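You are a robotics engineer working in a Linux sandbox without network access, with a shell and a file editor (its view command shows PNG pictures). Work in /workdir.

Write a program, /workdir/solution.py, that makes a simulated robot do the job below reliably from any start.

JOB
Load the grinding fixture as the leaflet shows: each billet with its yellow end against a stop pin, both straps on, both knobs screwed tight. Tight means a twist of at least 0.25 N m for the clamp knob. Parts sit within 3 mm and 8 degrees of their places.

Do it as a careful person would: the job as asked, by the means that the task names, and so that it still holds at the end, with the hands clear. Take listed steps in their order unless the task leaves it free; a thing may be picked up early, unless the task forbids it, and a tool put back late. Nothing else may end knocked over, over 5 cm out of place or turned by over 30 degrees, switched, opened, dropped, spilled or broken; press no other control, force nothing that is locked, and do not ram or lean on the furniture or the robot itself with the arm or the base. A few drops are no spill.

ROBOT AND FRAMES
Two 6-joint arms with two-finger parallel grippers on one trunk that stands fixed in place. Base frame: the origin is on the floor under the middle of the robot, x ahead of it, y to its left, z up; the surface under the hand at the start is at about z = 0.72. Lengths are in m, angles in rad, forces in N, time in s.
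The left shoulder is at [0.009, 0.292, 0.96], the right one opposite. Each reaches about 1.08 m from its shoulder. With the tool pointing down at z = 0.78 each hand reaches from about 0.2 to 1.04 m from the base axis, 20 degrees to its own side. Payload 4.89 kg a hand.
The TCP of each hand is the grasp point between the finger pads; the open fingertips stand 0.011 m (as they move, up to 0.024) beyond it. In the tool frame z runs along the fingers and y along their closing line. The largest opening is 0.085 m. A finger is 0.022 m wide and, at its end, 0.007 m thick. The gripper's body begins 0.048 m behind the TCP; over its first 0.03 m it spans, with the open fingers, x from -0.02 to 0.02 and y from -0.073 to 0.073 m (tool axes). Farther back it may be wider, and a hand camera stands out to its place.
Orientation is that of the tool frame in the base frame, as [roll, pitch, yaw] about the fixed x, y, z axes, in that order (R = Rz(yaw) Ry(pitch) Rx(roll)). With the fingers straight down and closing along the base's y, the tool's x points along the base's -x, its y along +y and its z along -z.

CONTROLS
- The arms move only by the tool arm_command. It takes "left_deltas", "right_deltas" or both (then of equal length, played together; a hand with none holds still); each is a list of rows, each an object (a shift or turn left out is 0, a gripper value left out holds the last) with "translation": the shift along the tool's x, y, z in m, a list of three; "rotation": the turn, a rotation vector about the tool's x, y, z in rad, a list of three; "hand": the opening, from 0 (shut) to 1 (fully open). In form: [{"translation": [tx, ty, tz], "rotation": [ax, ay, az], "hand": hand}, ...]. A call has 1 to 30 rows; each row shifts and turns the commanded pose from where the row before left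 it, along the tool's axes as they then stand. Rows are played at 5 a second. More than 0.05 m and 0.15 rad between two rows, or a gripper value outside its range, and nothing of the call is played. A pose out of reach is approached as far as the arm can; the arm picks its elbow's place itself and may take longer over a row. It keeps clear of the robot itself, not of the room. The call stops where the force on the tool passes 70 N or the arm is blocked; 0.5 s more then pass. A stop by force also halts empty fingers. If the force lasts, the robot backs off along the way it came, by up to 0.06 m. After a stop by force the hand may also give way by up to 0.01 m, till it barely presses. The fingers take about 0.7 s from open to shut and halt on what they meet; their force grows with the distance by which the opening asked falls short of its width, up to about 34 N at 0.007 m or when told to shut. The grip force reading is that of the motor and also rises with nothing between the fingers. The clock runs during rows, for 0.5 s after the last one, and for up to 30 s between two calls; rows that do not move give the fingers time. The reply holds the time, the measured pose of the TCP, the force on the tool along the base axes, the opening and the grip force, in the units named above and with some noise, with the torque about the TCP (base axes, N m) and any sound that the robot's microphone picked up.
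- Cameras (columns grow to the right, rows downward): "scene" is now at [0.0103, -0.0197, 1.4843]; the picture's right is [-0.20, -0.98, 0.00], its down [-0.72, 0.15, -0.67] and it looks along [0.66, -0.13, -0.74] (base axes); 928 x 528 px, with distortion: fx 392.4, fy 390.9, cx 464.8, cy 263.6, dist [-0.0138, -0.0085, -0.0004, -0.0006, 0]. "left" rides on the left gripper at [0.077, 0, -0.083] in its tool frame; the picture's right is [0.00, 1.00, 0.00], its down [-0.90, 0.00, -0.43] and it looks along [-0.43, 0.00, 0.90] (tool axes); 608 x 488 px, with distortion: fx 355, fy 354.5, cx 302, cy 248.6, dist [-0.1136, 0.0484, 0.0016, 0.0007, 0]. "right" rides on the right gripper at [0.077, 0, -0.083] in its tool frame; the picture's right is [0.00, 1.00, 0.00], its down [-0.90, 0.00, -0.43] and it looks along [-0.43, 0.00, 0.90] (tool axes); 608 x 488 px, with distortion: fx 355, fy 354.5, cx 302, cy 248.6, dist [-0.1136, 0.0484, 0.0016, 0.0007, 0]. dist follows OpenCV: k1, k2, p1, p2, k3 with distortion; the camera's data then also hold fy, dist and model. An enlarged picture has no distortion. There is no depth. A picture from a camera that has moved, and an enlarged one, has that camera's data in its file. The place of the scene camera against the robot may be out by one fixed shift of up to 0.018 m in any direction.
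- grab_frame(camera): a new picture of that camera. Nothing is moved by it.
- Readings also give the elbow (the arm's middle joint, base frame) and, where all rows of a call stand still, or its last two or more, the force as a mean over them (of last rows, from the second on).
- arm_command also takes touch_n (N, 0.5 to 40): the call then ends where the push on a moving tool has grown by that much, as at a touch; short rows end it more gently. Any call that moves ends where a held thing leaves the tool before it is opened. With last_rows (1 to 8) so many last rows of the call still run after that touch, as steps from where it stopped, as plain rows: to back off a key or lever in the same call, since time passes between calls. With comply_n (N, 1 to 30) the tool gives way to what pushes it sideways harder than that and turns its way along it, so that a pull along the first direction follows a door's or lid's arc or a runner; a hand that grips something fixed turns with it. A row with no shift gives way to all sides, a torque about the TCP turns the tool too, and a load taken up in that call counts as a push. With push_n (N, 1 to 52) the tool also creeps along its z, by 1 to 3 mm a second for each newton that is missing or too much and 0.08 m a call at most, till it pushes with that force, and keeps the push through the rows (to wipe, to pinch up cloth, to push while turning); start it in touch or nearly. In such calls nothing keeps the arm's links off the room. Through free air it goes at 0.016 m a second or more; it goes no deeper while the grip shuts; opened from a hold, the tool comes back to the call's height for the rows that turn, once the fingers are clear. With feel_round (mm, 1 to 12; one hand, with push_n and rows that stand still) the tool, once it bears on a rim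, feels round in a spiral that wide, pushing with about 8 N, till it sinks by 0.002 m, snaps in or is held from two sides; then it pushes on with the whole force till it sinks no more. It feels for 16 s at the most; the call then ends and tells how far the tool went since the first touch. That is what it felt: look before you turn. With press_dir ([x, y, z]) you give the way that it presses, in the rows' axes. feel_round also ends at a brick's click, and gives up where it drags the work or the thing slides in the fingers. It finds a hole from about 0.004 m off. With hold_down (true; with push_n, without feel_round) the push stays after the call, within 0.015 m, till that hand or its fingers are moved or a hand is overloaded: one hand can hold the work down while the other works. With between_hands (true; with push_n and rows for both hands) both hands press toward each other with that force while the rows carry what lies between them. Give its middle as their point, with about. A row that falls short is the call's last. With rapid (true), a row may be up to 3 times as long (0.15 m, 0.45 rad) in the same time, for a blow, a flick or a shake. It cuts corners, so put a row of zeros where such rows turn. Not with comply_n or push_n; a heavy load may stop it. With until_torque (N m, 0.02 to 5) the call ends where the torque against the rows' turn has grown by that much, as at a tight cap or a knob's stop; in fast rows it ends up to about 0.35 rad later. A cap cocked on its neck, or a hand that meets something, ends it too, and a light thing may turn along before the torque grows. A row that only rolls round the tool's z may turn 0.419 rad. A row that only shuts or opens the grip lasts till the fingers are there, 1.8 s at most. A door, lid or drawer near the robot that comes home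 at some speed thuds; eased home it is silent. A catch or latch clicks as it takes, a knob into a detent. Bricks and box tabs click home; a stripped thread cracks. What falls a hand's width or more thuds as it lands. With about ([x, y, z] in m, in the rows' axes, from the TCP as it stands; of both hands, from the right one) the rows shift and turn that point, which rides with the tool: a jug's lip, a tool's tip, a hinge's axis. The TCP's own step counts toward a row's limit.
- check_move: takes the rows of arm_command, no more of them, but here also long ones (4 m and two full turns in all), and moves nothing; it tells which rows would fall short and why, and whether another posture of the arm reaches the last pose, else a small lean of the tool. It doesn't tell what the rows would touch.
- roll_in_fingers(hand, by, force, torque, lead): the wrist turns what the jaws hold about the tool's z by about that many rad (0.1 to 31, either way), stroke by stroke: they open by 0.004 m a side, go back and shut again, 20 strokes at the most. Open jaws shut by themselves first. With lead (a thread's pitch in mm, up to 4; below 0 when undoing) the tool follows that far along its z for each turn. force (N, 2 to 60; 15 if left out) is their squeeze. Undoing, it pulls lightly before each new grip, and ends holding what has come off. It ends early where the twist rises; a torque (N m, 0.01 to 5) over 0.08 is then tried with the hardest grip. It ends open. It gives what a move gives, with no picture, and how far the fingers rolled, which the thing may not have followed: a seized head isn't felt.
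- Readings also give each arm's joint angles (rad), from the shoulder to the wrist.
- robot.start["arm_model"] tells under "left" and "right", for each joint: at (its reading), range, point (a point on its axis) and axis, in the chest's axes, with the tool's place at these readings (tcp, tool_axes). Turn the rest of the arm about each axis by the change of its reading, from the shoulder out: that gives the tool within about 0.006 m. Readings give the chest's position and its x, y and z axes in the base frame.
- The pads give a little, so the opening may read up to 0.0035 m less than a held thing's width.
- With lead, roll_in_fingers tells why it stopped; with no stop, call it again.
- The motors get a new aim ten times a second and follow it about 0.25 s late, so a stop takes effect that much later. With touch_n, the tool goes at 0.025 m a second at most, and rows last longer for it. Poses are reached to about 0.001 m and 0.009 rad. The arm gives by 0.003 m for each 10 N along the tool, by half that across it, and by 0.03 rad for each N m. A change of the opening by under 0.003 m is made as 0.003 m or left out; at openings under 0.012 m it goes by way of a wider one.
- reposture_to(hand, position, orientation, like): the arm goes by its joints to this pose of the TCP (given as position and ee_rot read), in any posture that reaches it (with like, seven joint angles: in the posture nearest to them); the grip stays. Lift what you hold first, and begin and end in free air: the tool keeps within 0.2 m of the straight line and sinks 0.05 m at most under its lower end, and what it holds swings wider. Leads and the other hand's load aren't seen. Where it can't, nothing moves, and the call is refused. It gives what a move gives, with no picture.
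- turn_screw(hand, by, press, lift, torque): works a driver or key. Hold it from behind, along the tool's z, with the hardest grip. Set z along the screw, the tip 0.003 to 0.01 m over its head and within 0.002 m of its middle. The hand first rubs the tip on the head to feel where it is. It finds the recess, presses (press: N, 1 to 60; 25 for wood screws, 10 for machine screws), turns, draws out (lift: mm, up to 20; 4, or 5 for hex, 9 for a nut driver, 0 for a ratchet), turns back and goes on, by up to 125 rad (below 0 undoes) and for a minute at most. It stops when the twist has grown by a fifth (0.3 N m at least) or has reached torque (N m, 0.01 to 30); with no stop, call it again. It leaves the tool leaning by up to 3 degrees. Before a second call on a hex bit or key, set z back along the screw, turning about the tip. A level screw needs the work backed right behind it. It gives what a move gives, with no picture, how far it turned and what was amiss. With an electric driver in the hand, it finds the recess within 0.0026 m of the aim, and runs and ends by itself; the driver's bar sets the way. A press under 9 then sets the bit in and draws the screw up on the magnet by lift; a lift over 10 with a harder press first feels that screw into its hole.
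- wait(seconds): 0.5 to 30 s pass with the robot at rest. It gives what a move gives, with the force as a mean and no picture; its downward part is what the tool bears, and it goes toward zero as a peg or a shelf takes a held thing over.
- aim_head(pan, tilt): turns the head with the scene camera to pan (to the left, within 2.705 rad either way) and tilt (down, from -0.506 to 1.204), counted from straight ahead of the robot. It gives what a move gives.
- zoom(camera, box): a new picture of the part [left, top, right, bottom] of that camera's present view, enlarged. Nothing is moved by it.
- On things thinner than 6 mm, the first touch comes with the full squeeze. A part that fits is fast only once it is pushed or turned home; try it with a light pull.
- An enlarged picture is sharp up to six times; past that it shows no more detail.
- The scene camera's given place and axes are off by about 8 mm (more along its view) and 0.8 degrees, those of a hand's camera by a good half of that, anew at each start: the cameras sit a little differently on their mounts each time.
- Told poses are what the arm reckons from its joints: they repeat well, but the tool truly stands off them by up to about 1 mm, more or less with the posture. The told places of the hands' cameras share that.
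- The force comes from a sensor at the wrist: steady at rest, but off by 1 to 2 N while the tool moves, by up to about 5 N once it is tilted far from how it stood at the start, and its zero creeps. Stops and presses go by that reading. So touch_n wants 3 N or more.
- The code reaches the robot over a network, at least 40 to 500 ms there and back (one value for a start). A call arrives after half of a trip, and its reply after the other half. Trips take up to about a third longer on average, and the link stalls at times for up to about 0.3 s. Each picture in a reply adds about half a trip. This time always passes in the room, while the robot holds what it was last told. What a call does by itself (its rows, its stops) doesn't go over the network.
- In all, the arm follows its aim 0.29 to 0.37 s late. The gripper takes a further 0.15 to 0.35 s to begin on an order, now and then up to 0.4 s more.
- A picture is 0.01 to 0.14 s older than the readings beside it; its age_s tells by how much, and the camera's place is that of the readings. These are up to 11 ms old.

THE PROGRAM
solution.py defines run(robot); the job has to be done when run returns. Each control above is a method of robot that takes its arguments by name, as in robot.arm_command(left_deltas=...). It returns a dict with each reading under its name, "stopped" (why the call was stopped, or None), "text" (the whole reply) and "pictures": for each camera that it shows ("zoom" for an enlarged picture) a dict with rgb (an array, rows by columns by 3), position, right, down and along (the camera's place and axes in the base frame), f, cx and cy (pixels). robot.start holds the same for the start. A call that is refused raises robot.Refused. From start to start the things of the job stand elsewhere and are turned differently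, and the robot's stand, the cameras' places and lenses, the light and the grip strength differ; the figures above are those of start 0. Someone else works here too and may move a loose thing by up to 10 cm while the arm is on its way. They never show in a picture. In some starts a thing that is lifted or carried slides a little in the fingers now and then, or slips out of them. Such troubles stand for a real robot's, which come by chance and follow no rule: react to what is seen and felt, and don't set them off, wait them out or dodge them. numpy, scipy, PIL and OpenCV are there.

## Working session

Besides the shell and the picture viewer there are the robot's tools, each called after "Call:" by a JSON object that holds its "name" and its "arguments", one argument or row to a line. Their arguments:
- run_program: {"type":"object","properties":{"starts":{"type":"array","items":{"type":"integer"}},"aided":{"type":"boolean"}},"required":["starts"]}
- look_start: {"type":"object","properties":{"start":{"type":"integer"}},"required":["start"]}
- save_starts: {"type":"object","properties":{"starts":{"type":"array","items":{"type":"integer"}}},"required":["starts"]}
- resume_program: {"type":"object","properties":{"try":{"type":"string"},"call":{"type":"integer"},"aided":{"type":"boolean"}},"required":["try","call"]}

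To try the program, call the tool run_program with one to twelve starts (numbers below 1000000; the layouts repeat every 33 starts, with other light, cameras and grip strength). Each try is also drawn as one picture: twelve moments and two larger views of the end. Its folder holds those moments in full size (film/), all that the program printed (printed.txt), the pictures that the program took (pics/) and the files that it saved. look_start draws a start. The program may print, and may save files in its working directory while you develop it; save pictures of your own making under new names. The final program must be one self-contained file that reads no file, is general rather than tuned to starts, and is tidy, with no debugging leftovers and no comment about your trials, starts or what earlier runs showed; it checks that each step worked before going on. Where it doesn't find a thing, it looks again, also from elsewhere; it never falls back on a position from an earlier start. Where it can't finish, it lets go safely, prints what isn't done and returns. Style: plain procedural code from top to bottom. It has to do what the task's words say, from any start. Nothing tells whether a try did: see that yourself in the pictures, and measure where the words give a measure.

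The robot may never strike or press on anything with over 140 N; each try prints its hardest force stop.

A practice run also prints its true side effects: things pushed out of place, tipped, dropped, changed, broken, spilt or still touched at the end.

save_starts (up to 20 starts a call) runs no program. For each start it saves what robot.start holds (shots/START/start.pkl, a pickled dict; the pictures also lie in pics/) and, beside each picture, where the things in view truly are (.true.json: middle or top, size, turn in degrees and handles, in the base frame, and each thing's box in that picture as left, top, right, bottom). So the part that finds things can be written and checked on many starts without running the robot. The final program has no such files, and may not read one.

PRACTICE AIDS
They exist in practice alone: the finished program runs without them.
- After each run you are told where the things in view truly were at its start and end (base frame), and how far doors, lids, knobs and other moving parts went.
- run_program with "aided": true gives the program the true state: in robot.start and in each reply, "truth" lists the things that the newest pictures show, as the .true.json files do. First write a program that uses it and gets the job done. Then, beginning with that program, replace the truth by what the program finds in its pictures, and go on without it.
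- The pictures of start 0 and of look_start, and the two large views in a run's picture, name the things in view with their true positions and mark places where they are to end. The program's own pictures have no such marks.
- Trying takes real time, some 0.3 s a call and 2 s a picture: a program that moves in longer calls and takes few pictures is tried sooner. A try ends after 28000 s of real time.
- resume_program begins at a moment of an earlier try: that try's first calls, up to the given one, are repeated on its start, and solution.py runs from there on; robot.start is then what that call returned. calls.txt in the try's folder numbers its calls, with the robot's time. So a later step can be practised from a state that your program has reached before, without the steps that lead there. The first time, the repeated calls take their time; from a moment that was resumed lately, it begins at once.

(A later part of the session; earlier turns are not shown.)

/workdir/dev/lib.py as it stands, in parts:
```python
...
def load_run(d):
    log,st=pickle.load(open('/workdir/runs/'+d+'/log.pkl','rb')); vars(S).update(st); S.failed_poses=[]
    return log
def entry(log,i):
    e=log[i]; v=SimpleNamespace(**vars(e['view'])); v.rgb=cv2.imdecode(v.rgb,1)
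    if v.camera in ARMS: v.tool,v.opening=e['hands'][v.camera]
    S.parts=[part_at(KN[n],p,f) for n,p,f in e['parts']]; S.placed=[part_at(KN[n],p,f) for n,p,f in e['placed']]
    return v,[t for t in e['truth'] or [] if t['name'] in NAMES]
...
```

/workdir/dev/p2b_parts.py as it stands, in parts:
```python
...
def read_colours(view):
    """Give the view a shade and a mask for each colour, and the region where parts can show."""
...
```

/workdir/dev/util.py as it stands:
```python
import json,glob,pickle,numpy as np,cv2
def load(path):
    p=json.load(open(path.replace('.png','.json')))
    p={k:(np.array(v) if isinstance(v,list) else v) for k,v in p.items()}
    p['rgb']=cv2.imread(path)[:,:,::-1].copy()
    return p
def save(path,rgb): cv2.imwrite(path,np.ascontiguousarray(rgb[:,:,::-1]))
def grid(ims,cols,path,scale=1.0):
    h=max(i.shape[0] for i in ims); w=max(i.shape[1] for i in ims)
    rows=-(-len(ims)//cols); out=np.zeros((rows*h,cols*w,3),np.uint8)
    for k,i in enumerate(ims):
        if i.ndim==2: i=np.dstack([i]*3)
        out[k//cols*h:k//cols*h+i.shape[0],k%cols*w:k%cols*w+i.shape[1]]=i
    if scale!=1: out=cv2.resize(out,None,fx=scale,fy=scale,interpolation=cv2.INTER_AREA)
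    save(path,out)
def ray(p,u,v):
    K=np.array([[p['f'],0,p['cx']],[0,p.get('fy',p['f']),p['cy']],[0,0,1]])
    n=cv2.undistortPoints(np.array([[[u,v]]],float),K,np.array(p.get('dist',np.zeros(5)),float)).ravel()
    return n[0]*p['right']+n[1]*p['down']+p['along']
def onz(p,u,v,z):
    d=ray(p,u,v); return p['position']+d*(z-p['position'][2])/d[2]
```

```bash
cd /workdir/runs; grep -v "^ *[0-9.]*   #" 013_start0/trace.txt | grep -v "^      " | cut -c1-210 | sed -n '1,110p'
```

```text
   57.6 SETUP [0.7735, -0.1217, 0.7204] [0.7723, -0.1209, 0.7209] [-2.35, -2.3488]
   57.6 SURVEY stop pin filled [] parts 12 loose 
   57.6 PLAN ('right', 'stop pin', [0.3569, 0.0772, 0.0206], '->', 0, [-0.098, 0.0356, 0.027], 'cost 0.1', 'tilt 0', 'skew 0', 'open 0.030', 'stretch 0.403')
   66.8   measure stop pin [0.3577, 0.0753, 0.0206] z1.00 sh 1.00 sc 0.00 err [2.7, -1.1, 0.0] yaw -132.0/0 tilt 0/0 moved 0.0020
   79.4   hold stop pin [-0.0973, 0.0361, 0.0542] z1.00 sh 1.00 sc 0.00 err [1.5, 1.2, -0.4] yaw -71.0/60 tilt 0/0 vs hold [0.0002, -0.0002, 0.0003] 0.2 deg
   83.8   lower True height 0.0025 xy [-0.0003, 0.0001, 0.0025]
   91.7 SURVEY stop pin filled [] parts 11 loose 
   91.7 PLAN ('right', 'stop pin', [0.1933, 0.0923, 0.0246], '->', 0, [-0.098, 0.0356, 0.027], 'cost 0.2', 'tilt 0', 'skew 0', 'open 0.030', 'stretch 0.539')
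   98.9   measure stop pin [0.1945, 0.0904, 0.0246] z1.00 sh 0.97 sc 0.00 err [2.1, -0.6, 0.0] yaw -135.0/0 tilt 0/0 moved 0.0022
  109.4   hold stop pin [-0.0956, 0.0396, 0.0579] z1.00 sh 0.48 sc 0.00 err [1.8, 1.5, 1.3] yaw -83.0/45 tilt 11/4 vs hold [0.0011, -0.0003, -0.0009] 3.2 deg
  128.1   lower False height 0.0178 xy [0.0114, -0.0006, 0.0178]
  129.3   hold stop pin [-0.0858, 0.035, 0.0511] z1.00 sh 0.58 sc 0.00 err [3.7, 2.8, 0.4] yaw -80.0/45 tilt 16/1 vs hold [-0.0003, -0.0003, -0.0006] 0.5 deg
  149.4   lower False height 0.0153 xy [0.0139, 0.0015, 0.0153]
  150.7   hold stop pin [-0.0816, 0.0365, 0.0509] z1.00 sh 0.74 sc 0.00 err [3.7, 2.7, 0.2] yaw -79.0/47 tilt 18/2 vs hold [0.0004, -0.0005, -0.0007] 1.9 deg
  171.9   lower False height 0.0154 xy [0.0061, -0.0037, 0.0154]
  173.2 TROUBLE in put_in_place the stop pin didn't go into its place
  173.2 PRINT Trying again: the stop pin didn't go into its place
  177.3   hold stop pin [-0.0896, -0.0997, 0.0412] z1.00 sh 0.68 sc 0.00 err [5.5, 1.2, -0.4] yaw -111.0/15 tilt 18/1 vs hold [0.0002, -0.0003, -0.0006] 1.4 deg
  188.3 SURVEY stop pin filled [] parts 11 loose 
  188.3 PLAN ('right', 'stop pin', [0.2817, 0.092, 0.0246], '->', 1, [-0.034, 0.0356, 0.027], 'cost 0.2', 'tilt 0', 'skew 0', 'open 0.030', 'stretch 0.469')
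  195.3   measure stop pin [0.2827, 0.09, 0.0246] z1.00 sh 0.99 sc 0.00 err [1.8, -1.0, 0.0] yaw -135.0/0 tilt 0/0 moved 0.0023
  207.0   hold stop pin [-0.0345, 0.0375, 0.0562] z1.00 sh 0.87 sc 0.00 err [1.4, 0.5, -0.5] yaw -75.0/60 tilt 0/0 vs hold [-0.0001, -0.0002, -0.0001] 0.1 deg
  211.6   lower True height -0.0007 xy [0.0001, -0.0003, -0.0007]
  219.5   place 1 stop pin [-0.0336, 0.0359, 0.0276] z1.00 sh 0.97 sc 0.84 err [1.6, 0.0, 0.9] yaw -75.0/-135 tilt 0/0 off [0.0004, 0.0003, 0.0006] True
  219.5 SURVEY stop pin filled [1] parts 11 loose 
  219.5 PLAN ('right', 'stop pin', [0.2375, 0.0921, 0.0246], '->', 2, [0.034, 0.0356, 0.027], 'cost 0.2', 'tilt 0', 'skew 0', 'open 0.030', 'stretch 0.504')
  226.1   measure stop pin [0.2384, 0.09, 0.0246] z1.00 sh 0.97 sc 0.00 err [1.9, -0.6, 0.0] yaw -135.0/0 tilt 0/0 moved 0.0023
  236.0   hold stop pin [0.0343, 0.0362, 0.0536] z1.00 sh 0.95 sc 0.00 err [1.1, 0.5, 0.0] yaw -89.0/45 tilt 0/1 vs hold [0.0003, -0.0001, 0.0002] 0.6 deg
  248.8   lower True height -0.0007 xy [0.0018, -0.0006, -0.0007]
  256.2   place 1 stop pin [-0.0337, 0.0358, 0.0275] z1.00 sh 0.96 sc 0.84 err [1.6, 0.1, 0.9] yaw -75.0/-135 tilt 0/0 off [0.0003, 0.0002, 0.0005] True
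  256.2   place 2 stop pin [0.0341, 0.0357, 0.0279] z1.00 sh 0.88 sc 0.73 err [0.9, 0.0, 1.3] yaw -84.0/-135 tilt 0/0 off [0.0001, 0.0001, 0.0009] True
  256.2 SURVEY stop pin filled [1, 2] parts 11 loose 
  256.2 PLAN ('right', 'stop pin', [-0.1031, -0.0908, 0.0056], '->', None, [-0.03, -0.17, 0.021], 'cost 4.9', 'tilt 45', 'skew 0', 'open 0.030', 'stretch 0.594')
  264.0   measure stop pin [-0.1041, -0.0896, 0.0056] z0.00 sh 1.00 sc 0.00 err [3.8, 0.3, 0.0] yaw -78.0/12 tilt 90/90 moved 0.0015
  275.5   hold stop pin [-0.0302, -0.1681, 0.0403] z-1.00 sh 1.00 sc 0.00 err [1.1, -0.1, -3.4] yaw -87.0/150 tilt 180/0 vs hold [-0.0017, -0.0, -0.0009] 0.3 deg
  286.1   place 1 stop pin [-0.0336, 0.0359, 0.0276] z1.00 sh 0.97 sc 0.84 err [1.6, 0.0, 0.9] yaw -75.0/-135 tilt 0/0 off [0.0004, 0.0003, 0.0006] True
  286.1   place 2 stop pin [0.0341, 0.0357, 0.0278] z1.00 sh 0.90 sc 0.74 err [0.9, -0.0, 1.2] yaw -84.0/-135 tilt 0/0 off [0.0001, 0.0001, 0.0008] True
  286.1 SURVEY stop pin filled [1, 2] parts 11 loose 
  286.1 PLAN ('right', 'stop pin', [-0.0311, -0.1688, 0.0206], '->', 3, [0.098, 0.0356, 0.027], 'cost 0.2', 'tilt 0', 'skew 0', 'open 0.030', 'stretch 0.646')
  293.8   measure stop pin [-0.0313, -0.1691, 0.0206] z1.00 sh 1.00 sc 0.00 err [2.1, 0.4, 0.0] yaw -87.0/0 tilt 180/0 moved 0.0003
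  305.4   hold stop pin [0.0973, 0.0367, 0.0565] z1.00 sh 0.76 sc 0.00 err [2.1, 1.3, -1.1] yaw -71.0/15 tilt 180/0 vs hold [-0.0005, -0.0003, -0.0007] 0.2 deg
  314.3   lower True height -0.0020 xy [-0.0011, -0.0004, -0.002]
  321.6   place 1 stop pin [-0.0337, 0.0358, 0.0275] z1.00 sh 0.92 sc 0.84 err [1.6, 0.1, 0.9] yaw -75.0/-135 tilt 0/0 off [0.0003, 0.0002, 0.0005] True
  321.6   place 2 stop pin [0.0341, 0.0357, 0.0279] z1.00 sh 0.88 sc 0.73 err [0.9, 0.0, 1.2] yaw -84.0/-135 tilt 0/0 off [0.0001, 0.0001, 0.0009] True
  321.6   place 3 stop pin [0.0981, 0.0357, 0.028] z1.00 sh 0.95 sc 0.84 err [1.9, -0.5, 1.4] yaw -71.0/-135 tilt 180/0 off [0.0001, 0.0001, 0.001] True
  321.6 SURVEY stop pin filled [1, 2, 3] parts 11 loose
  321.6 PLAN None
  338.3 SEARCH stop pin [-0.0986, 0.0324, 0.0382] z0.98 sh 0.86 sc 0.54 err [-1.2, 3.7, 11.5] yaw -31.0/0 tilt 0/12
  338.3 PLAN ('right', 'stop pin', [-0.0986, 0.0324, 0.0382], '->', 0, [-0.098, 0.0356, 0.027], 'cost 0.4', 'tilt 12', 'skew 0', 'open 0.030', 'stretch 0.779')
  343.4   measure stop pin [-0.0925, 0.0306, 0.0406] z1.00 sh 0.41 sc 0.53 err [-6.8, 0.7, 14.0] yaw -31.0/0 tilt 0/0 moved 0.0068
  343.4 PLAN ('right', 'stop pin', [-0.0925, 0.0306, 0.0406], '->', 0, [-0.098, 0.0356, 0.027], 'cost 0.4', 'tilt 0', 'skew 0', 'open 0.030', 'stretch 0.763')
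  345.8   measure stop pin [-0.0979, 0.0371, 0.0379] z0.95 sh 0.84 sc 0.52 err [1.6, -0.1, 11.3] yaw -31.0/-1 tilt 0/18 moved 0.0089
  345.8 PLAN ('right', 'stop pin', [-0.0979, 0.0371, 0.0379], '->', 0, [-0.098, 0.0356, 0.027], 'cost 0.4', 'tilt 18', 'skew 0', 'open 0.030', 'stretch 0.692')
  348.4   measure stop pin [-0.0942, 0.0345, 0.0379] z0.95 sh 0.97 sc 0.00 err [-2.8, -0.9, 11.3] yaw -31.0/-1 tilt 0/18 moved 0.0045
  357.4   hold stop pin [-0.0953, 0.0339, 0.0527] z1.00 sh 0.58 sc 0.00 err [-2.5, -0.7, 10.1] yaw -48.0/-15 tilt 18/1 vs hold [0.0027, 0.0001, 0.0026] 0.6 deg
  369.6   lower False height 0.0176 xy [-0.0009, 0.0035, 0.0176]
  370.9   hold stop pin [-0.097, 0.0367, 0.0532] z1.00 sh 0.75 sc 0.00 err [2.7, -0.5, 4.6] yaw -59.0/-15 tilt 45/1 vs hold [0.0035, -0.0003, 0.0024] 1.6 deg
  380.9   lower True height -0.0093 xy [-0.0055, 0.0038, -0.0093]
  388.5   place 1 stop pin [-0.0337, 0.0358, 0.0275] z1.00 sh 0.96 sc 0.84 err [1.6, 0.1, 0.9] yaw -75.0/-135 tilt 0/0 off [0.0003, 0.0002, 0.0005] True
  388.5   place 2 stop pin [0.0341, 0.0357, 0.0278] z1.00 sh 0.90 sc 0.73 err [0.9, 0.0, 1.2] yaw -84.0/-135 tilt 0/0 off [0.0001, 0.0001, 0.0008] True
  388.5   place 3 stop pin [0.0981, 0.0357, 0.028] z1.00 sh 0.95 sc 0.84 err [1.9, -0.5, 1.4] yaw -71.0/-135 tilt 180/0 off [0.0001, 0.0001, 0.001] True
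  388.5 SURVEY stop pin filled [1, 2, 3] parts 11 loose
  388.5 PLAN None
  405.3 SEARCH stop pin [-0.0982, 0.0331, 0.0256] z0.00 sh 0.98 sc 0.85 err [0.0, 0.9, 0.0] yaw -90.0/0 tilt 90/90
  405.3 PLAN ('right', 'stop pin', [-0.0982, 0.0331, 0.0256], '->', None, [0.15, -0.17, 0.021], 'cost 5.3', 'tilt 45', 'skew 0', 'open 0.030', 'stretch 0.630')
  410.9 TROUBLE in measure a stop pin is no longer where it was
  410.9 TROUBLE in reach_for a stop pin is no longer where it was
  410.9 PRINT Trying again: a stop pin is no longer where it was
  418.9   place 1 stop pin [-0.0337, 0.0358, 0.0276] z1.00 sh 0.97 sc 0.84 err [1.6, 0.1, 0.9] yaw -75.0/-135 tilt 0/0 off [0.0003, 0.0002, 0.0006] True
  418.9   place 2 stop pin [0.0341, 0.0357, 0.0279] z1.00 sh 0.88 sc 0.73 err [0.9, 0.0, 1.2] yaw -84.0/-135 tilt 0/0 off [0.0001, 0.0001, 0.0009] True
  418.9   place 3 stop pin [0.0981, 0.0357, 0.028] z1.00 sh 0.95 sc 0.84 err [1.9, -0.5, 1.4] yaw -71.0/-135 tilt 180/0 off [0.0001, 0.0001, 0.001] True
  418.9 SURVEY stop pin filled [1, 2, 3] parts 11 loose
  418.9 PLAN None
  436.0 SEARCH stop pin [-0.0984, 0.0331, 0.0256] z0.00 sh 0.99 sc 0.85 err [0.1, 1.1, 0.0] yaw -90.0/-180 tilt 90/90
  436.0 PLAN ('left', 'stop pin', [-0.0984, 0.0331, 0.0256], '->', None, [-0.15, -0.1, 0.021], 'cost 5.8', 'tilt 45', 'skew 0', 'open 0.030', 'stretch 0.712')
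  445.7   measure stop pin [-0.0991, 0.0339, 0.0256] z0.00 sh 0.97 sc 0.00 err [1.2, 1.0, 0.0] yaw -90.0/-180 tilt 90/90 moved 0.0011
  461.8   hold stop pin [-0.1506, -0.0997, 0.0405] z1.00 sh 0.77 sc 0.00 err [1.4, 0.5, 1.8] yaw 34.0/-14 tilt 179/1 vs hold [0.0001, 0.0001, 0.0009] 0.6 deg
  472.3   place 1 stop pin [-0.0337, 0.0359, 0.0275] z1.00 sh 0.97 sc 0.84 err [1.6, 0.1, 0.9] yaw -75.0/-135 tilt 0/0 off [0.0003, 0.0003, 0.0005] True
  472.3   place 2 stop pin [0.0341, 0.0357, 0.0278] z1.00 sh 0.90 sc 0.73 err [0.9, -0.0, 1.2] yaw -84.0/-135 tilt 0/0 off [0.0001, 0.0001, 0.0008] True
  472.3   place 3 stop pin [0.0981, 0.0357, 0.028] z1.00 sh 0.95 sc 0.84 err [1.9, -0.6, 1.4] yaw -71.0/-135 tilt 180/0 off [0.0001, 0.0001, 0.001] True
  472.3 SURVEY stop pin filled [1, 2, 3] parts 12 loose 
  472.3 PLAN ('right', 'stop pin', [-0.1516, -0.0995, 0.0206], '->', 0, [-0.098, 0.0356, 0.027], 'cost 0.4', 'tilt 0', 'skew 0', 'open 0.030', 'stretch 0.779')
  480.3   measure stop pin [-0.1513, -0.0995, 0.0206] z1.00 sh 1.00 sc 0.00 err [2.0, 0.9, 0.0] yaw 34.0/0 tilt 180/0 moved 0.0003
  489.6   hold stop pin [-0.098, 0.0355, 0.0542] z1.00 sh 1.00 sc 0.00 err [1.6, 0.1, -0.5] yaw 5.0/-30 tilt 179/0 vs hold [-0.0, -0.0001, 0.0002] 0.1 deg
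  494.3   lower True height -0.0012 xy [-0.0002, 0.0003, -0.0012]
  502.2   place 0 stop pin [-0.0981, 0.0355, 0.0269] z1.00 sh 0.98 sc 0.30 err [1.7, 0.2, 0.2] yaw 5.0/-135 tilt 180/0 off [-0.0001, -0.0001, -0.0001] True
  502.2   place 1 stop pin [-0.0337, 0.0358, 0.0275] z1.00 sh 0.96 sc 0.84 err [1.6, 0.1, 0.9] yaw -75.0/-135 tilt 0/0 off [0.0003, 0.0002, 0.0005] True
  502.2   place 2 stop pin [0.0341, 0.0357, 0.0278] z1.00 sh 0.88 sc 0.73 err [0.9, 0.0, 1.2] yaw -84.0/-135 tilt 0/0 off [0.0001, 0.0001, 0.0008] True
  502.2   place 3 stop pin [0.0981, 0.0357, 0.028] z1.00 sh 0.94 sc 0.84 err [1.9, -0.5, 1.3] yaw -71.0/-135 tilt 180/0 off [0.0001, 0.0001, 0.001] True
  502.2 SURVEY stop pin filled [0, 1, 2, 3] parts 12 loose
  502.2 SURVEY billet filled [] parts 12 loose 
  502.2 PLAN ('left', 'billet', [-0.2492, -0.0639, 0.0161], '->', 2, [0.0343, -0.0067, 0.037], 'cost 0.6', 'tilt 0', 'skew 0', 'open 0.051', 'stretch 0.776')
  511.7   measure billet [-0.2477, -0.0646, 0.0161] z1.00 sh 1.00 sc 0.00 err [0.6, 0.0, 0.5] yaw -121.0/-120 tilt 0/0 moved 0.0016
  522.8   hold billet [0.0345, -0.0851, 0.0597] z1.00 sh 0.96 sc 0.00 err [0.6, -0.4, 0.0] yaw -135.0/-134 tilt 0/2 vs hold [-0.0009, -0.0002, -0.0009] 2.4 deg
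  527.7   lower True height 0.0004 xy [0.0001, -0.0035, 0.0004]
  541.3   place 2 billet [0.0347, -0.004, 0.0365] z1.00 sh 0.82 sc 0.38 err [2.2, -0.5, 0.9] yaw -135.0/-134 tilt 0/0 off [0.0007, 0.0014, 0.0] True
  541.3 SURVEY billet filled [2] parts 12 loose 
  541.3 PLAN ('left', 'billet', [-0.3195, -0.1569, 0.0161], '->', 3, [0.0983, -0.0066, 0.037], 'cost 0.8', 'tilt 0', 'skew 0', 'open 0.051', 'stretch 0.737')
  548.1   measure billet [-0.319, -0.1575, 0.0161] z1.00 sh 0.99 sc 0.00 err [0.6, 2.0, 0.5] yaw -30.0/-29 tilt 0/0 moved 0.0008
  559.4   hold billet [0.0985, -0.0877, 0.0568] z1.00 sh 1.00 sc 0.00 err [0.8, -0.1, 0.2] yaw -135.0/-135 tilt 0/2 vs hold [0.0008, -0.0003, -0.0003] 2.2 deg
  564.5   lower True height 0.0005 xy [-0.0003, -0.004, 0.0005]
  578.4   place 2 billet [0.0347, -0.0041, 0.0365] z1.00 sh 0.84 sc 0.37 err [2.2, -0.5, 0.9] yaw -135.0/-135 tilt 0/0 off [0.0007, 0.0013, 0.0] True
  578.4   place 3 billet [0.0977, -0.0045, 0.0365] z1.00 sh 0.83 sc 0.60 err [2.6, -1.0, 0.9] yaw -135.0/-135 tilt 0/0 off [-0.0003, 0.0009, 0.0] True
  578.4 SURVEY billet filled [2, 3] parts 12 loose 
  578.4 PLAN ('left', 'billet', [-0.2714, 0.033, 0.0161], '->', None, [-0.21, -0.1, 0.0165], 'cost 3.0', 'tilt 45', 'skew 0', 'open 0.051', 'stretch 0.788')
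  586.7   measure billet [-0.2687, 0.034, 0.0161] z1.00 sh 0.94 sc 0.00 err [0.4, -1.4, 0.5] yaw -164.0/-164 tilt 0/0 moved 0.0029
  596.4   hold billet [-0.2107, -0.1, 0.0359] z1.00 sh 0.72 sc 0.00 err [2.3, -0.5, -0.7] yaw -105.0/-105 tilt 0/2 vs hold [0.0006, -0.0001, 0.0001] 2.2 deg
  607.2   place 2 billet [0.0347, -0.0041, 0.0365] z1.00 sh 0.81 sc 0.37 err [2.2, -0.5, 0.9] yaw -135.0/-135 tilt 0/0 off [0.0007, 0.0013, 0.0] True
  607.2   place 3 billet [0.0977, -0.0046, 0.0365] z1.00 sh 0.82 sc 0.59 err [2.6, -1.0, 0.9] yaw -135.0/-135 tilt 0/0 off [-0.0003, 0.0008, 0.0] True
  607.2 SURVEY billet filled [2, 3] parts 12 loose 
```

View /workdir/runs/013_start9/film.png

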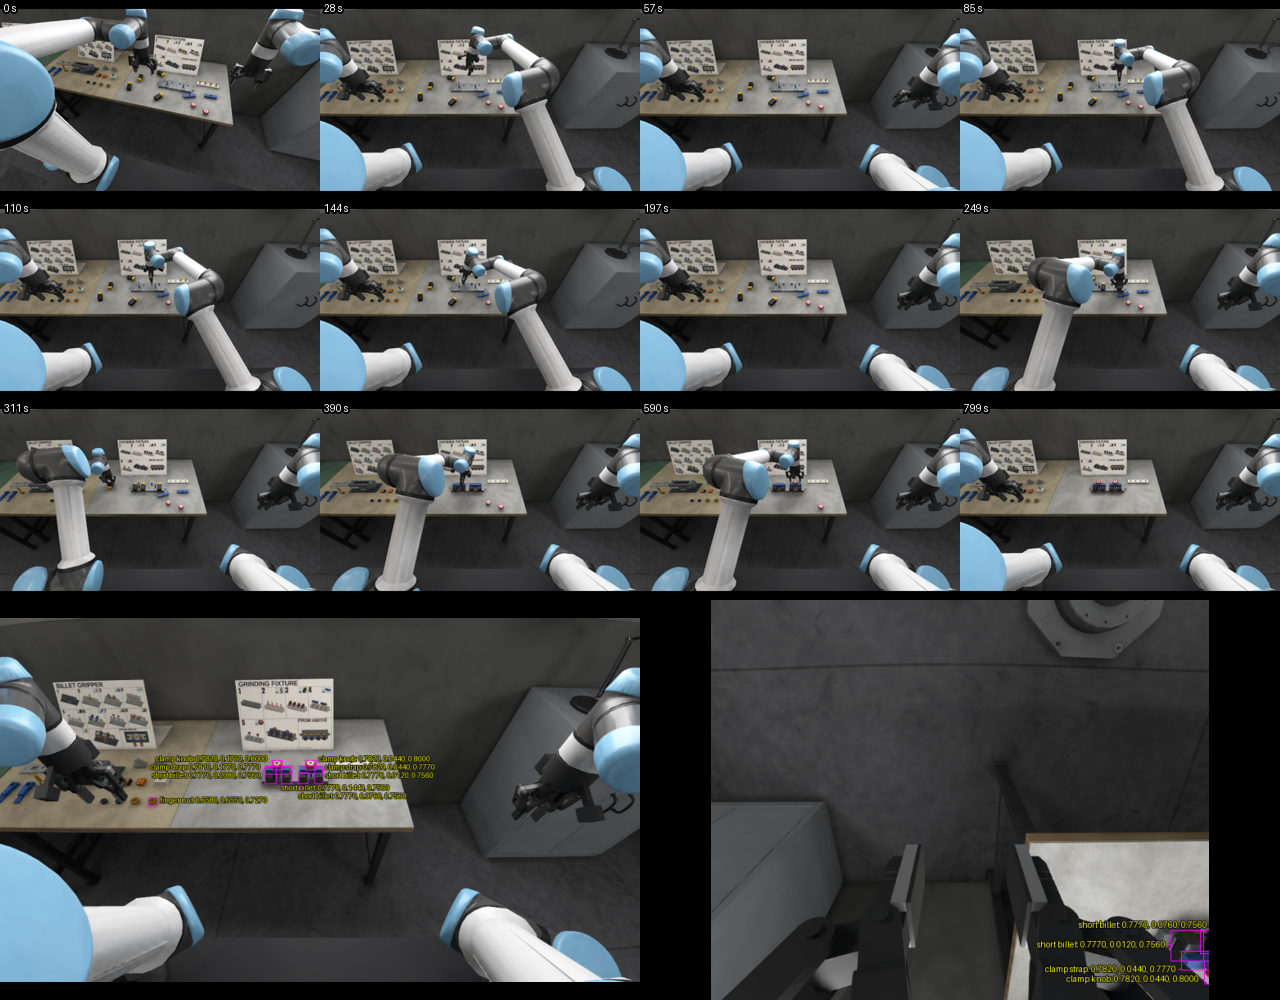

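```bash
cd /workdir/runs; for n in 0 2; do grep -v "^ *[0-9.]*   #" 013_start$n/trace.txt | awk '/SURVEY billet/{c++} c>=5 && c<=7' | cut -c1-190 | head -32; echo; done; cd ../dev; cat > /tmp/t.py <<'E'
exec(open('/workdir/dev/lib.py').read())
ims=[]
for d in ('013_start0','013_start2','013_start19','013_start12'):
    log=load_run(d); idx=[i for i,e in enumerate(log) if e['ctx']=='survey'][::2]
    idx=[i for i in idx if len(log[i]['placed'])==4]
    v,T=entry(log,idx[-1]); read_colours(v); m=v.masks
    ims+=[v.rgb[100:480,150:800],(np.dstack([m['red']+m['yellow']+.5*m['dark'],m['yellow']+.5*m['dark'],m['blue']+.5*m['dark']]).clip(0,1)*255*(0.3+0.7*v.usable[...,None])).astype('u1')[100:480,150:800]]
util.grid(ims,2,'/tmp/a.png')
E
python /tmp/t.py
```

```text
  642.5 SURVEY billet filled [1, 2, 3] parts 12 loose 
           billet [-0.3485, 0.0603, 0.0161] z1.00 sh 0.99 sc 0.90 err [1.2, 1.9, 0.5] yaw 26.0/26 tilt 0/0
  642.5 PLAN ('left', 'billet', [-0.3485, 0.0603, 0.0161], '->', None, [-0.12, -0.17, 0.0165], 'cost 6.2', 'tilt 54', 'skew 11', 'open 0.058', 'stretch 0.808')
  652.0   measure billet [-0.3473, 0.0607, 0.0161] z1.00 sh 0.94 sc 0.00 err [0.7, 0.8, 0.5] yaw 26.0/26 tilt 0/0 moved 0.0012
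  665.0   hold billet [-0.121, -0.1696, 0.0372] z1.00 sh 1.00 sc 0.00 err [-0.2, 0.6, -0.5] yaw -45.0/-45 tilt 0/1 vs hold [0.0001, 0.0004, -0.0007] 1.2 deg
  676.5   place 1 billet [-0.0336, -0.0042, 0.0365] z1.00 sh 0.88 sc 0.55 err [2.1, -0.8, 0.9] yaw -135.0/-134 tilt 0/0 off [0.0004, 0.0012, 0.0] True
  676.5   place 2 billet [0.0348, -0.004, 0.0365] z1.00 sh 0.84 sc 0.37 err [2.2, -0.6, 0.9] yaw -135.0/-135 tilt 0/0 off [0.0008, 0.0014, 0.0] True
  676.5   place 3 billet [0.0978, -0.0045, 0.0365] z1.00 sh 0.84 sc 0.59 err [2.5, -1.1, 0.9] yaw -135.0/-135 tilt 0/0 off [-0.0002, 0.0009, 0.0] True
  676.5 SURVEY billet filled [1, 2, 3] parts 12 loose 
           billet [-0.1222, -0.1685, 0.0161] z1.00 sh 1.00 sc 0.83 err [2.4, 0.7, 0.5] yaw -45.0/-45 tilt 0/0
  676.5 PLAN ('left', 'billet', [-0.1222, -0.1685, 0.0161], '->', 0, [-0.0977, -0.0068, 0.037], 'cost 0.9', 'tilt 0', 'skew 0', 'open 0.051', 'stretch 0.642')
  682.8   measure billet [-0.122, -0.1697, 0.0161] z1.00 sh 1.00 sc 0.00 err [1.4, 1.4, 0.5] yaw -45.0/-45 tilt 0/0 moved 0.0012
  693.8   hold billet [-0.0971, -0.087, 0.06] z1.00 sh 0.96 sc 0.00 err [0.8, -0.5, 0.3] yaw -135.0/-134 tilt 0/3 vs hold [-0.0001, -0.0006, -0.0006] 2.3 deg
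  699.1   lower True height 0.0004 xy [0.0002, -0.004, 0.0004]
  712.6   place 1 billet [-0.0337, -0.0042, 0.0365] z1.00 sh 0.89 sc 0.53 err [2.1, -0.7, 0.9] yaw -135.0/-134 tilt 0/0 off [0.0003, 0.0012, 0.0] True
  712.6   place 2 billet [0.0348, -0.0039, 0.0365] z1.00 sh 0.82 sc 0.37 err [2.2, -0.6, 0.9] yaw -135.0/-135 tilt 0/0 off [0.0008, 0.0015, 0.0] True
  712.6   place 3 billet [0.0978, -0.0045, 0.0365] z1.00 sh 0.83 sc 0.60 err [2.6, -1.1, 0.9] yaw -135.0/-135 tilt 0/0 off [-0.0002, 0.0009, 0.0] True
  712.6 SURVEY billet filled [1, 2, 3] parts 11 loose
  712.6 PLAN None
  730.1 SEARCH billet [-0.0972, -0.0062, 0.0361] z1.00 sh 0.92 sc 0.47 err [-0.6, 0.8, 0.5] yaw -135.0/-134 tilt 0/0
  730.1 PLAN ('left', 'billet', [-0.0972, -0.0062, 0.0361], '->', 0, [-0.0977, -0.0068, 0.037], 'cost 1.2', 'tilt 0', 'skew 0', 'open 0.051', 'stretch 0.783')
  735.7   measure billet [-0.0978, -0.005, 0.0361] z1.00 sh 0.93 sc 0.00 err [0.6, 0.4, 0.5] yaw -135.0/-134 tilt 0/0 moved 0.0013
  745.2   hold billet [-0.0976, -0.0869, 0.0588] z1.00 sh 1.00 sc 0.00 err [1.2, -0.2, 0.1] yaw -135.0/-134 tilt 0/2 vs hold [-0.0, -0.0003, -0.0007] 1.5 deg
  750.3   lower True height -0.0010 xy [-0.0009, -0.004, -0.001]
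  764.0   place 1 billet [-0.0337, -0.0042, 0.0365] z1.00 sh 0.86 sc 0.53 err [2.1, -0.7, 0.9] yaw -135.0/-134 tilt 0/0 off [0.0003, 0.0012, 0.0] True
  764.0   place 2 billet [0.0348, -0.004, 0.0365] z1.00 sh 0.84 sc 0.37 err [2.2, -0.6, 0.9] yaw -135.0/-135 tilt 0/0 off [0.0008, 0.0014, 0.0] True
  764.0   place 3 billet [0.0978, -0.0045, 0.0365] z1.00 sh 0.83 sc 0.60 err [2.5, -1.1, 0.9] yaw -135.0/-135 tilt 0/0 off [-0.0002, 0.0009, 0.0] True

  335.9 SURVEY billet filled [0, 1, 3] parts 12 loose 
           billet [-0.1935, 0.1373, 0.0179] z1.00 sh 0.99 sc 0.88 err [-1.5, -1.1, 0.5] yaw -168.0/-167 tilt 0/0
  335.9 PLAN ('left', 'billet', [-0.1935, 0.1373, 0.0179], '->', None, [-0.3, -0.1, 0.0165], 'cost 7.2', 'tilt 45', 'skew 34', 'open 0.079', 'stretch 0.803')
  343.9   measure billet [-0.1965, 0.1406, 0.0179] z1.00 sh 0.90 sc 0.00 err [3.0, -1.3, 0.5] yaw -168.0/-168 tilt 0/0 moved 0.0045
  354.2   hold billet [-0.2997, -0.1, 0.0381] z1.00 sh 0.76 sc 0.00 err [-3.4, 0.8, 2.7] yaw -90.0/-90 tilt 1/1 vs hold [-0.0014, 0.0, -0.001] 1.0 deg
  364.0   place 0 billet [-0.0986, -0.0045, 0.0365] z1.00 sh 0.93 sc 0.32 err [1.1, -0.1, -0.9] yaw -135.0/-135 tilt 0/0 off [-0.0006, 0.0009, 0.0] True
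  364.0   place 1 billet [-0.0347, -0.004, 0.0365] z1.00 sh 0.85 sc 0.46 err [0.3, -0.6, -0.9] yaw -135.0/-135 tilt 0/0 off [-0.0007, 0.0014, 0.0] True
  364.0   place 3 billet [0.0978, -0.0043, 0.0365] z1.00 sh 0.76 sc 0.58 err [0.4, -1.2, -0.9] yaw -135.0/-135 tilt 0/0 off [-0.0002, 0.0011, 0.0] True
  364.0 SURVEY billet filled [0, 1, 3] parts 12 loose 
           billet [-0.3015, -0.0968, 0.0179] z1.00 sh 1.00 sc 0.88 err [0.2, -0.3, 0.5] yaw -90.0/-91 tilt 0/0
  364.0 PLAN ('left', 'billet', [-0.3015, -0.0968, 0.0179], '->', 2, [0.0327, -0.0064, 0.0386], 'cost 0.7', 'tilt 0', 'skew 0', 'open 0.051', 'stretch 0.780')
  370.0   measure billet [-0.303, -0.0978, 0.0179] z1.00 sh 1.00 sc 0.00 err [0.5, 1.5, 0.5] yaw -90.0/-90 tilt 0/0 moved 0.0018
  379.9   hold billet [0.0334, -0.0881, 0.0616] z1.00 sh 0.94 sc 0.00 err [0.7, 0.6, 0.2] yaw -135.0/-135 tilt 0/2 vs hold [0.0001, 0.0, -0.0004] 1.7 deg
  384.7   lower True height -0.0006 xy [-0.0, -0.0032, -0.0006]
  397.5   place 0 billet [-0.0987, -0.0044, 0.0365] z1.00 sh 0.94 sc 0.32 err [1.2, -0.1, -0.9] yaw -135.0/-135 tilt 0/0 off [-0.0007, 0.001, 0.0] True
  397.5   place 1 billet [-0.0348, -0.004, 0.0365] z1.00 sh 0.85 sc 0.46 err [0.4, -0.5, -0.9] yaw -135.0/-135 tilt 0/0 off [-0.0008, 0.0014, 0.0] True
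  397.5   place 3 billet [0.0977, -0.0042, 0.0365] z1.00 sh 0.77 sc 0.57 err [0.6, -1.2, -0.9] yaw -135.0/-135 tilt 0/0 off [-0.0003, 0.0012, -0.0] True
  397.5 SURVEY billet filled [0, 1, 3] parts 11 loose
  397.5 PLAN None
  425.4 SEARCH billet [0.0346, -0.0041, 0.0379] z1.00 sh 0.87 sc 0.73 err [0.3, -1.7, 0.5] yaw -135.0/-134 tilt 0/0
  425.4 PLAN ('left', 'billet', [0.0346, -0.0041, 0.0379], '->', 2, [0.0327, -0.0064, 0.0386], 'cost 1.7', 'tilt 0', 'skew 0', 'open 0.051', 'stretch 0.729')
  430.7   measure billet [0.0323, -0.0057, 0.0379] z1.00 sh 0.88 sc 0.00 err [0.8, 1.1, 0.5] yaw -135.0/-134 tilt 0/0 moved 0.0028
  440.4   hold billet [0.0326, -0.086, 0.0607] z1.00 sh 0.96 sc 0.00 err [0.8, 0.7, 0.3] yaw -135.0/-135 tilt 0/1 vs hold [-0.0005, 0.0001, 0.0001] 1.5 deg
  445.4   lower True height -0.0001 xy [0.0006, -0.0043, -0.0001]
  457.8   place 0 billet [-0.0987, -0.0045, 0.0365] z1.00 sh 0.93 sc 0.31 err [1.2, 0.0, -0.9] yaw -135.0/-135 tilt 0/0 off [-0.0007, 0.0009, 0.0] True
  457.8   place 1 billet [-0.0349, -0.0041, 0.0365] z1.00 sh 0.85 sc 0.46 err [0.4, -0.4, -0.9] yaw -135.0/-135 tilt 0/0 off [-0.0009, 0.0013, 0.0] True
  457.8   place 3 billet [0.0977, -0.0043, 0.0365] z1.00 sh 0.78 sc 0.57 err [0.6, -1.1, -0.9] yaw -135.0/-135 tilt 0/0 off [-0.0003, 0.0011, 0.0] True
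```

View /tmp/a.png

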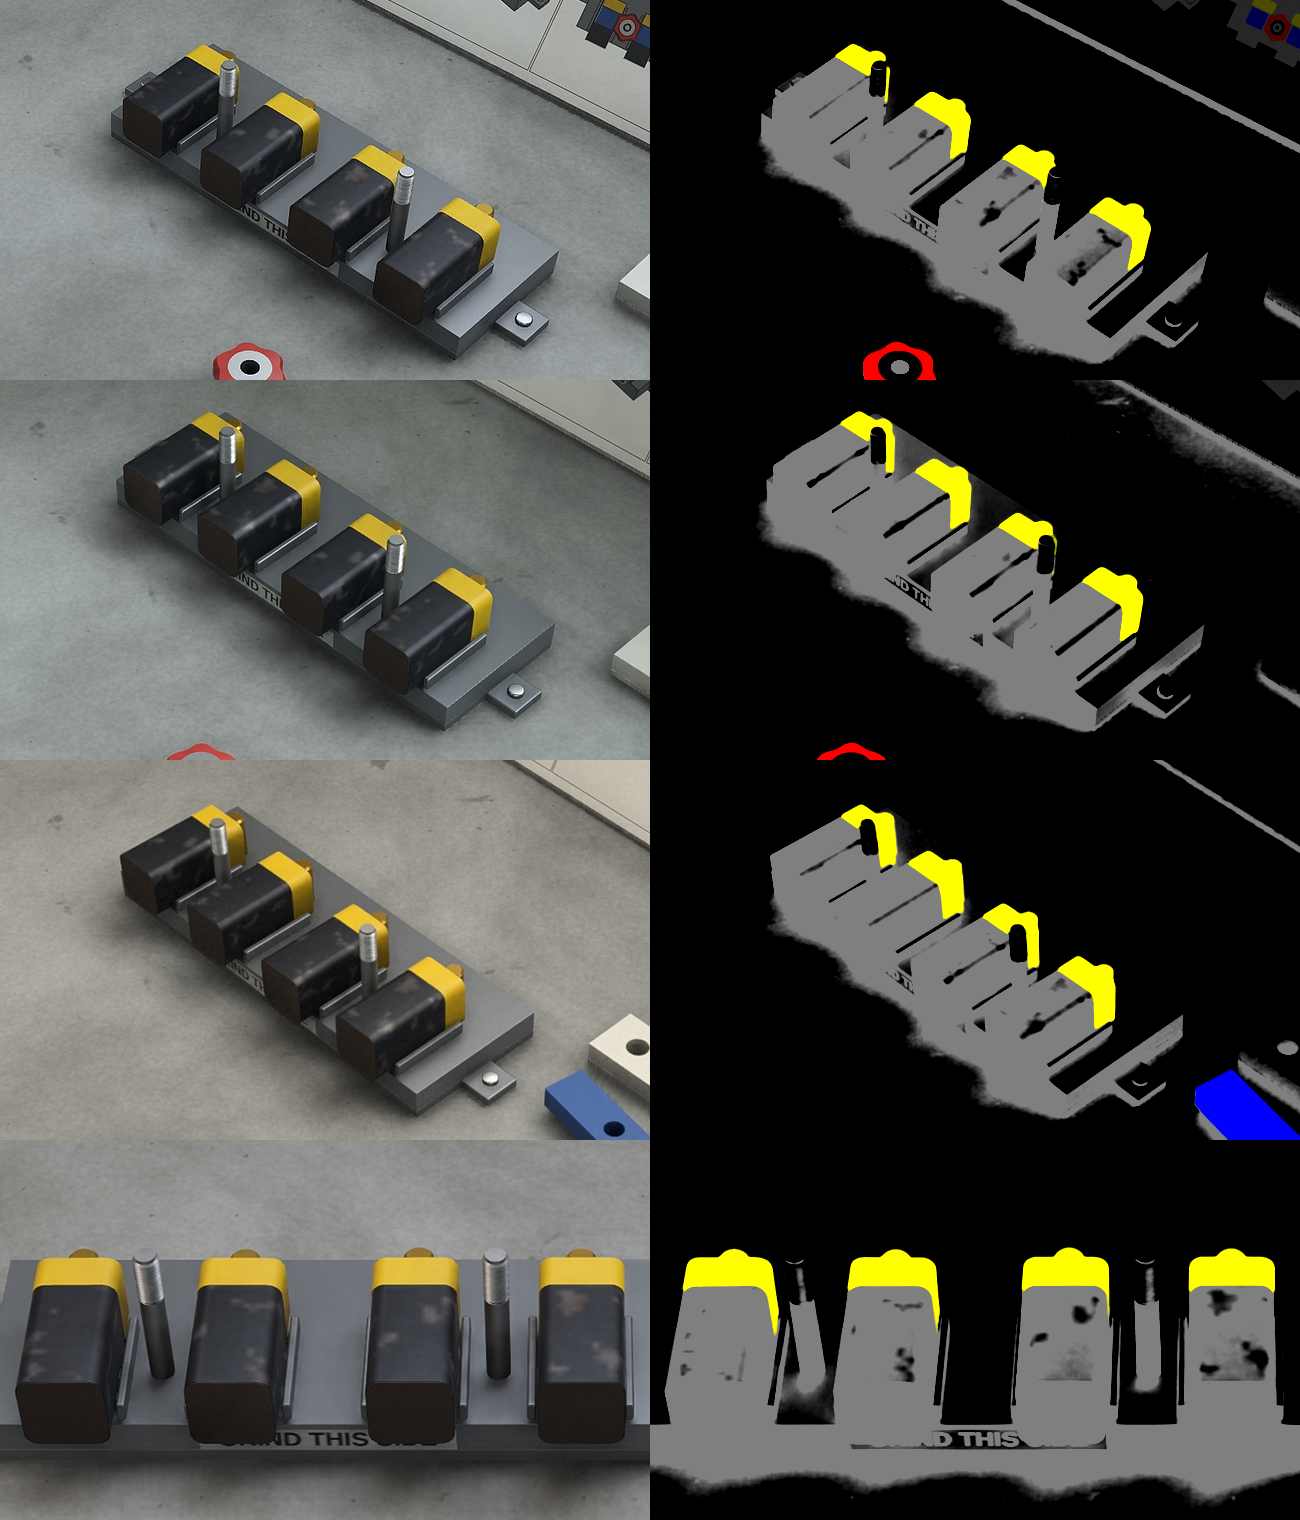

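```bash
cd /workdir/runs; for n in 19 4 12 2; do echo "== $n"; grep -v "^      .*err\|  place " 013_start$n/trace.txt | grep -m3 -B7 -A4 "PRINT Trying" | cut -c1-250 | head -44; done
```

```text
== 19
  247.5 PLAN ('left', 'billet', [-0.2153, -0.1282, 0.0165], '->', 3, [0.0988, -0.0042, 0.0371], 'cost 1.3', 'tilt 0', 'skew 0', 'open 0.051', 'stretch 0.723')
  247.5   #120 arm_ l 17  [-0.2123, -0.145, 0.1064] F [-0.1, 0.0, -0.1] w 0.0517  
  254.2   #121 zoom[39] left measure
  254.2   measure billet [-0.2138, -0.1263, 0.0165] z1.00 sh 1.00 sc 0.00 err [0.8, -1.3, 0.5] yaw -122.0/-123 tilt 0/0 moved 0.0024
  254.2   #122 arm_ l 2  [-0.2111, -0.1422, 0.0662] F [0.4, -0.2, -0.2] w 0.0517  
  256.1   #123 arm_ l 8 {'touch_n': 4.0} [-0.2113, -0.1422, 0.0358] F [-0.1, -0.3, 0.4] w 0.0517  
  258.6   #124 arm_ l 1  [-0.2113, -0.1422, 0.0359] F [-0.1, -0.1, 0.7] w 0.0  
  260.5 PRINT Trying again: the billet isn't in the fingers
  260.5   #125 arm_ l 1  [-0.2113, -0.1422, 0.0359] F [-0.3, -0.1, 0.4] w 0.0121  
  262.0   #126 arm_ l 4  [-0.211, -0.1424, 0.0805] F [-0.1, -0.5, -0.6] w 0.0121  
  263.7   #127 arm_ l 17  [0.0216, -0.6012, 0.3298] F [0.3, -0.2, -0.3] w 0.0121  
  268.0   #128 zoom[40] scene survey
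== 4
  325.6   #159 arm_ l 1  [-0.1367, -0.1121, 0.0361] F [-0.3, 0.8, 0.3] w 0.0328  
  327.1   #160 arm_ l 3  [-0.137, -0.1124, 0.0654] F [-0.4, 0.3, -5.8] w 0.0328  
  328.5   #161 arm_ l 8  [0.036, -0.1011, 0.0772] F [-0.1, 0.0, -5.5] w 0.0328  
  331.0   #162 zoom[48] left measure_hold
  331.0   hold billet [0.0364, -0.0837, 0.0577] z1.00 sh 0.97 sc 0.00 err [-0.4, -1.0, -0.3] yaw -135.0/-135 tilt 0/1 vs hold [-0.0007, -0.0004, 0.0003] 1.2 deg
  331.0   #163 arm_ l 4  [0.0342, -0.0419, 0.0796] F [-40.2, 38.7, 5.5] w 0.0328  
  332.9 TROUBLE in put_in_place the left hand didn't get where it should (None)
  332.9 PRINT Trying again: the left hand didn't get where it should (None)
  332.9   #164 arm_ l 1  [0.0344, -0.0417, 0.0798] F [-40.5, 38.7, 6.6] w 0.0328  
  334.0   #165 arm_ l 8  [-0.0776, -0.1276, 0.0493] F [-0.1, 0.0, -5.9] w 0.0328  
  336.4 TROUBLE in carry the left hand didn't get where it should (None)
  336.4   #166 arm_ l 1  [-0.0773, -0.1279, 0.0492] F [-0.4, 0.3, -0.3] w 0.0444  
  337.9   #167 arm_ l 4  [-0.0768, -0.131, 0.0943] F [0.1, 0.1, -1.2] w 0.0444  
  339.5 PRINT Trying again: the left hand didn't get where it should (None)
  339.5   #168 arm_ l 15  [0.0262, -0.5514, 0.3301] F [0.1, -0.3, -0.5] w 0.0444  
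  343.3   #169 zoom[49] scene survey
  343.3   #170 zoom[50] scene survey
  343.3 SURVEY billet filled [0] parts 11 loose 
--
  414.3   #209 arm_ l 1  [-0.2804, -0.0884, 0.036] F [0.0, -0.4, 0.0] w 0.0331  
  416.6   #210 arm_ l 2  [-0.2805, -0.0885, 0.055] F [0.0, -0.1, -6.9] w 0.0331  
  417.9   #211 arm_ l 18  [0.0354, -0.1022, 0.079] F [-0.2, 0.2, -6.3] w 0.0331  
  422.3   #212 zoom[60] left measure_hold
  422.3   hold billet [0.0362, -0.0853, 0.0594] z1.00 sh 0.96 sc 0.00 err [-0.3, -0.7, 0.4] yaw -136.0/-136 tilt 1/1 vs hold [0.0004, 0.0005, 0.0004] 1.0 deg
  422.3   #213 arm_ l 4  [0.0342, -0.0418, 0.0799] F [-40.6, 38.5, 6.5] w 0.0328  
  424.4 TROUBLE in put_in_place the left hand didn't get where it should (None)
  424.4 PRINT Trying again: the left hand didn't get where it should (None)
  424.4   #214 arm_ l 1  [0.0346, -0.0417, 0.08] F [-40.1, 39.6, 7.4] w 0.0328  
  425.4   #215 arm_ l 19  [-0.1006, -0.1047, 0.0498] F [-0.3, -0.1, -5.8] w 0.0328  
  430.1 TROUBLE in carry the left hand didn't get where it should (None)
  430.1   #216 arm_ l 1  [-0.1006, -0.1045, 0.05] F [0.2, 0.5, -0.6] w 0.0444  
== 12
  322.4   #142 arm_ l 1  [-0.3478, -0.1667, 0.0669] F [0.2, -0.5, 0.2] w 0.0517  
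  324.2   #143 arm_ l 8 {'touch_n': 4.0} [-0.3477, -0.1662, 0.0373] F [0.4, -0.5, -0.1] w 0.0517  
  326.7   #144 arm_ l 1  [-0.3476, -0.1664, 0.0373] F [1.8, -0.5, -0.1] w 0.0328  
  329.1   #145 arm_ l 3  [-0.3477, -0.1659, 0.0766] F [0.4, -0.1, -6.1] w 0.0328  
  330.7   #146 arm_ l 12  [-0.2344, -0.136, 0.0775] F [0.1, 0.2, -0.4] w 0.0064 stopped in row 6 (left hand): the held thing left the tool; the commanded pose is now the measured one 
  332.6 TROUBLE in carry the left hand didn't get where it should (stopped in row 6 (left hand): the held thing left the tool; the commanded pose is now the measured one)
  332.6 TROUBLE in put_in_place the left hand didn't get where it should (stopped in row 6 (left hand): the held thing left the tool; the commanded pose is now the measured one)
  332.6 PRINT Trying again: the left hand didn't get where it should (stopped in row 6 (left hand): the held thing left the tool; the commanded pose is now the measured one)
  332.6   #147 arm_ l 1  [-0.2342, -0.1359, 0.0774] F [0.0, 0.2, -0.3] w 0.0181  
  334.1   #148 arm_ l 4  [-0.2342, -0.1363, 0.1225] F [0.4, -0.4, -0.2] w 0.0181  
  335.9   #149 arm_ l 11  [-0.3923, -0.3797, 0.3307] F [0.2, -0.8, 0.1] w 0.0181  
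  339.1   #150 zoom[44] scene survey
== 2
  510.4   #260 arm_ l 21  [-0.076, -0.6535, 0.3307] F [-0.2, 0.2, -1.0] w 0.0851  
  516.7 SEARCH billet [0.0302, -0.0065, 0.0366] z0.99 sh 0.84 sc 0.49 err [1.7, 3.2, -0.8] yaw -135.0/-136 tilt 0/8
  516.7 PLAN ('left', 'billet', [0.0302, -0.0065, 0.0366], '->', 2, [0.0327, -0.0064, 0.0386], 'cost 1.5', 'tilt 8', 'skew 0', 'open 0.051', 'stretch 0.703')
  516.7   #261 arm_ l 19  [0.0416, -0.0291, 0.1235] F [-1.1, -0.9, -0.5] w 0.0513  
  522.0   #262 zoom[72] left measure
  522.0 TROUBLE in measure a billet is no longer where it was
  522.0 TROUBLE in reach_for a billet is no longer where it was
  522.0 PRINT Trying again: a billet is no longer where it was
  522.0   #263 arm_ l 1  [0.0414, -0.0292, 0.1237] F [-0.8, -0.5, -0.5] w 0.0631  
  525.4   #264 arm_ l 3  [0.0471, -0.032, 0.1686] F [-0.1, 0.0, -1.4] w 0.0631  
  526.8   #265 arm_ l 19  [-0.0744, -0.6535, 0.332] F [-0.8, -0.1, -0.5] w 0.0631  
  531.3   #266 zoom[73] scene survey
--
  638.1   #314 arm_ l 21  [-0.0776, -0.6525, 0.3309] F [-1.2, 0.0, -0.7] w 0.0851  
  644.2 SEARCH billet [0.0304, -0.0065, 0.0369] z0.99 sh 0.86 sc 0.49 err [1.6, 3.1, -0.5] yaw -134.0/-135 tilt 0/7
  644.2 PLAN ('left', 'billet', [0.0304, -0.0065, 0.0369], '->', 2, [0.0327, -0.0064, 0.0386], 'cost 1.9', 'tilt 23', 'skew 0', 'open 0.051', 'stretch 0.631')
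  644.2   #315 arm_ l 19  [0.0404, -0.0547, 0.119] F [-0.7, 0.3, 0.5] w 0.0513  
  649.5   #316 zoom[86] left measure
  649.5 TROUBLE in measure a billet is no longer where it was
  649.5 TROUBLE in reach_for a billet is no longer where it was
  649.5 PRINT Trying again: a billet is no longer where it was
  649.5   #317 arm_ l 1  [0.0403, -0.0547, 0.1189] F [-0.7, 0.2, 0.6] w 0.0631  
  652.5   #318 arm_ l 3  [0.0443, -0.0714, 0.1599] F [0.1, -0.1, -0.1] w 0.0631  
  653.9   #319 arm_ l 18  [-0.0781, -0.6522, 0.3311] F [-1.0, -1.2, 0.0] w 0.0631  
  658.3   #320 zoom[87] scene survey
```

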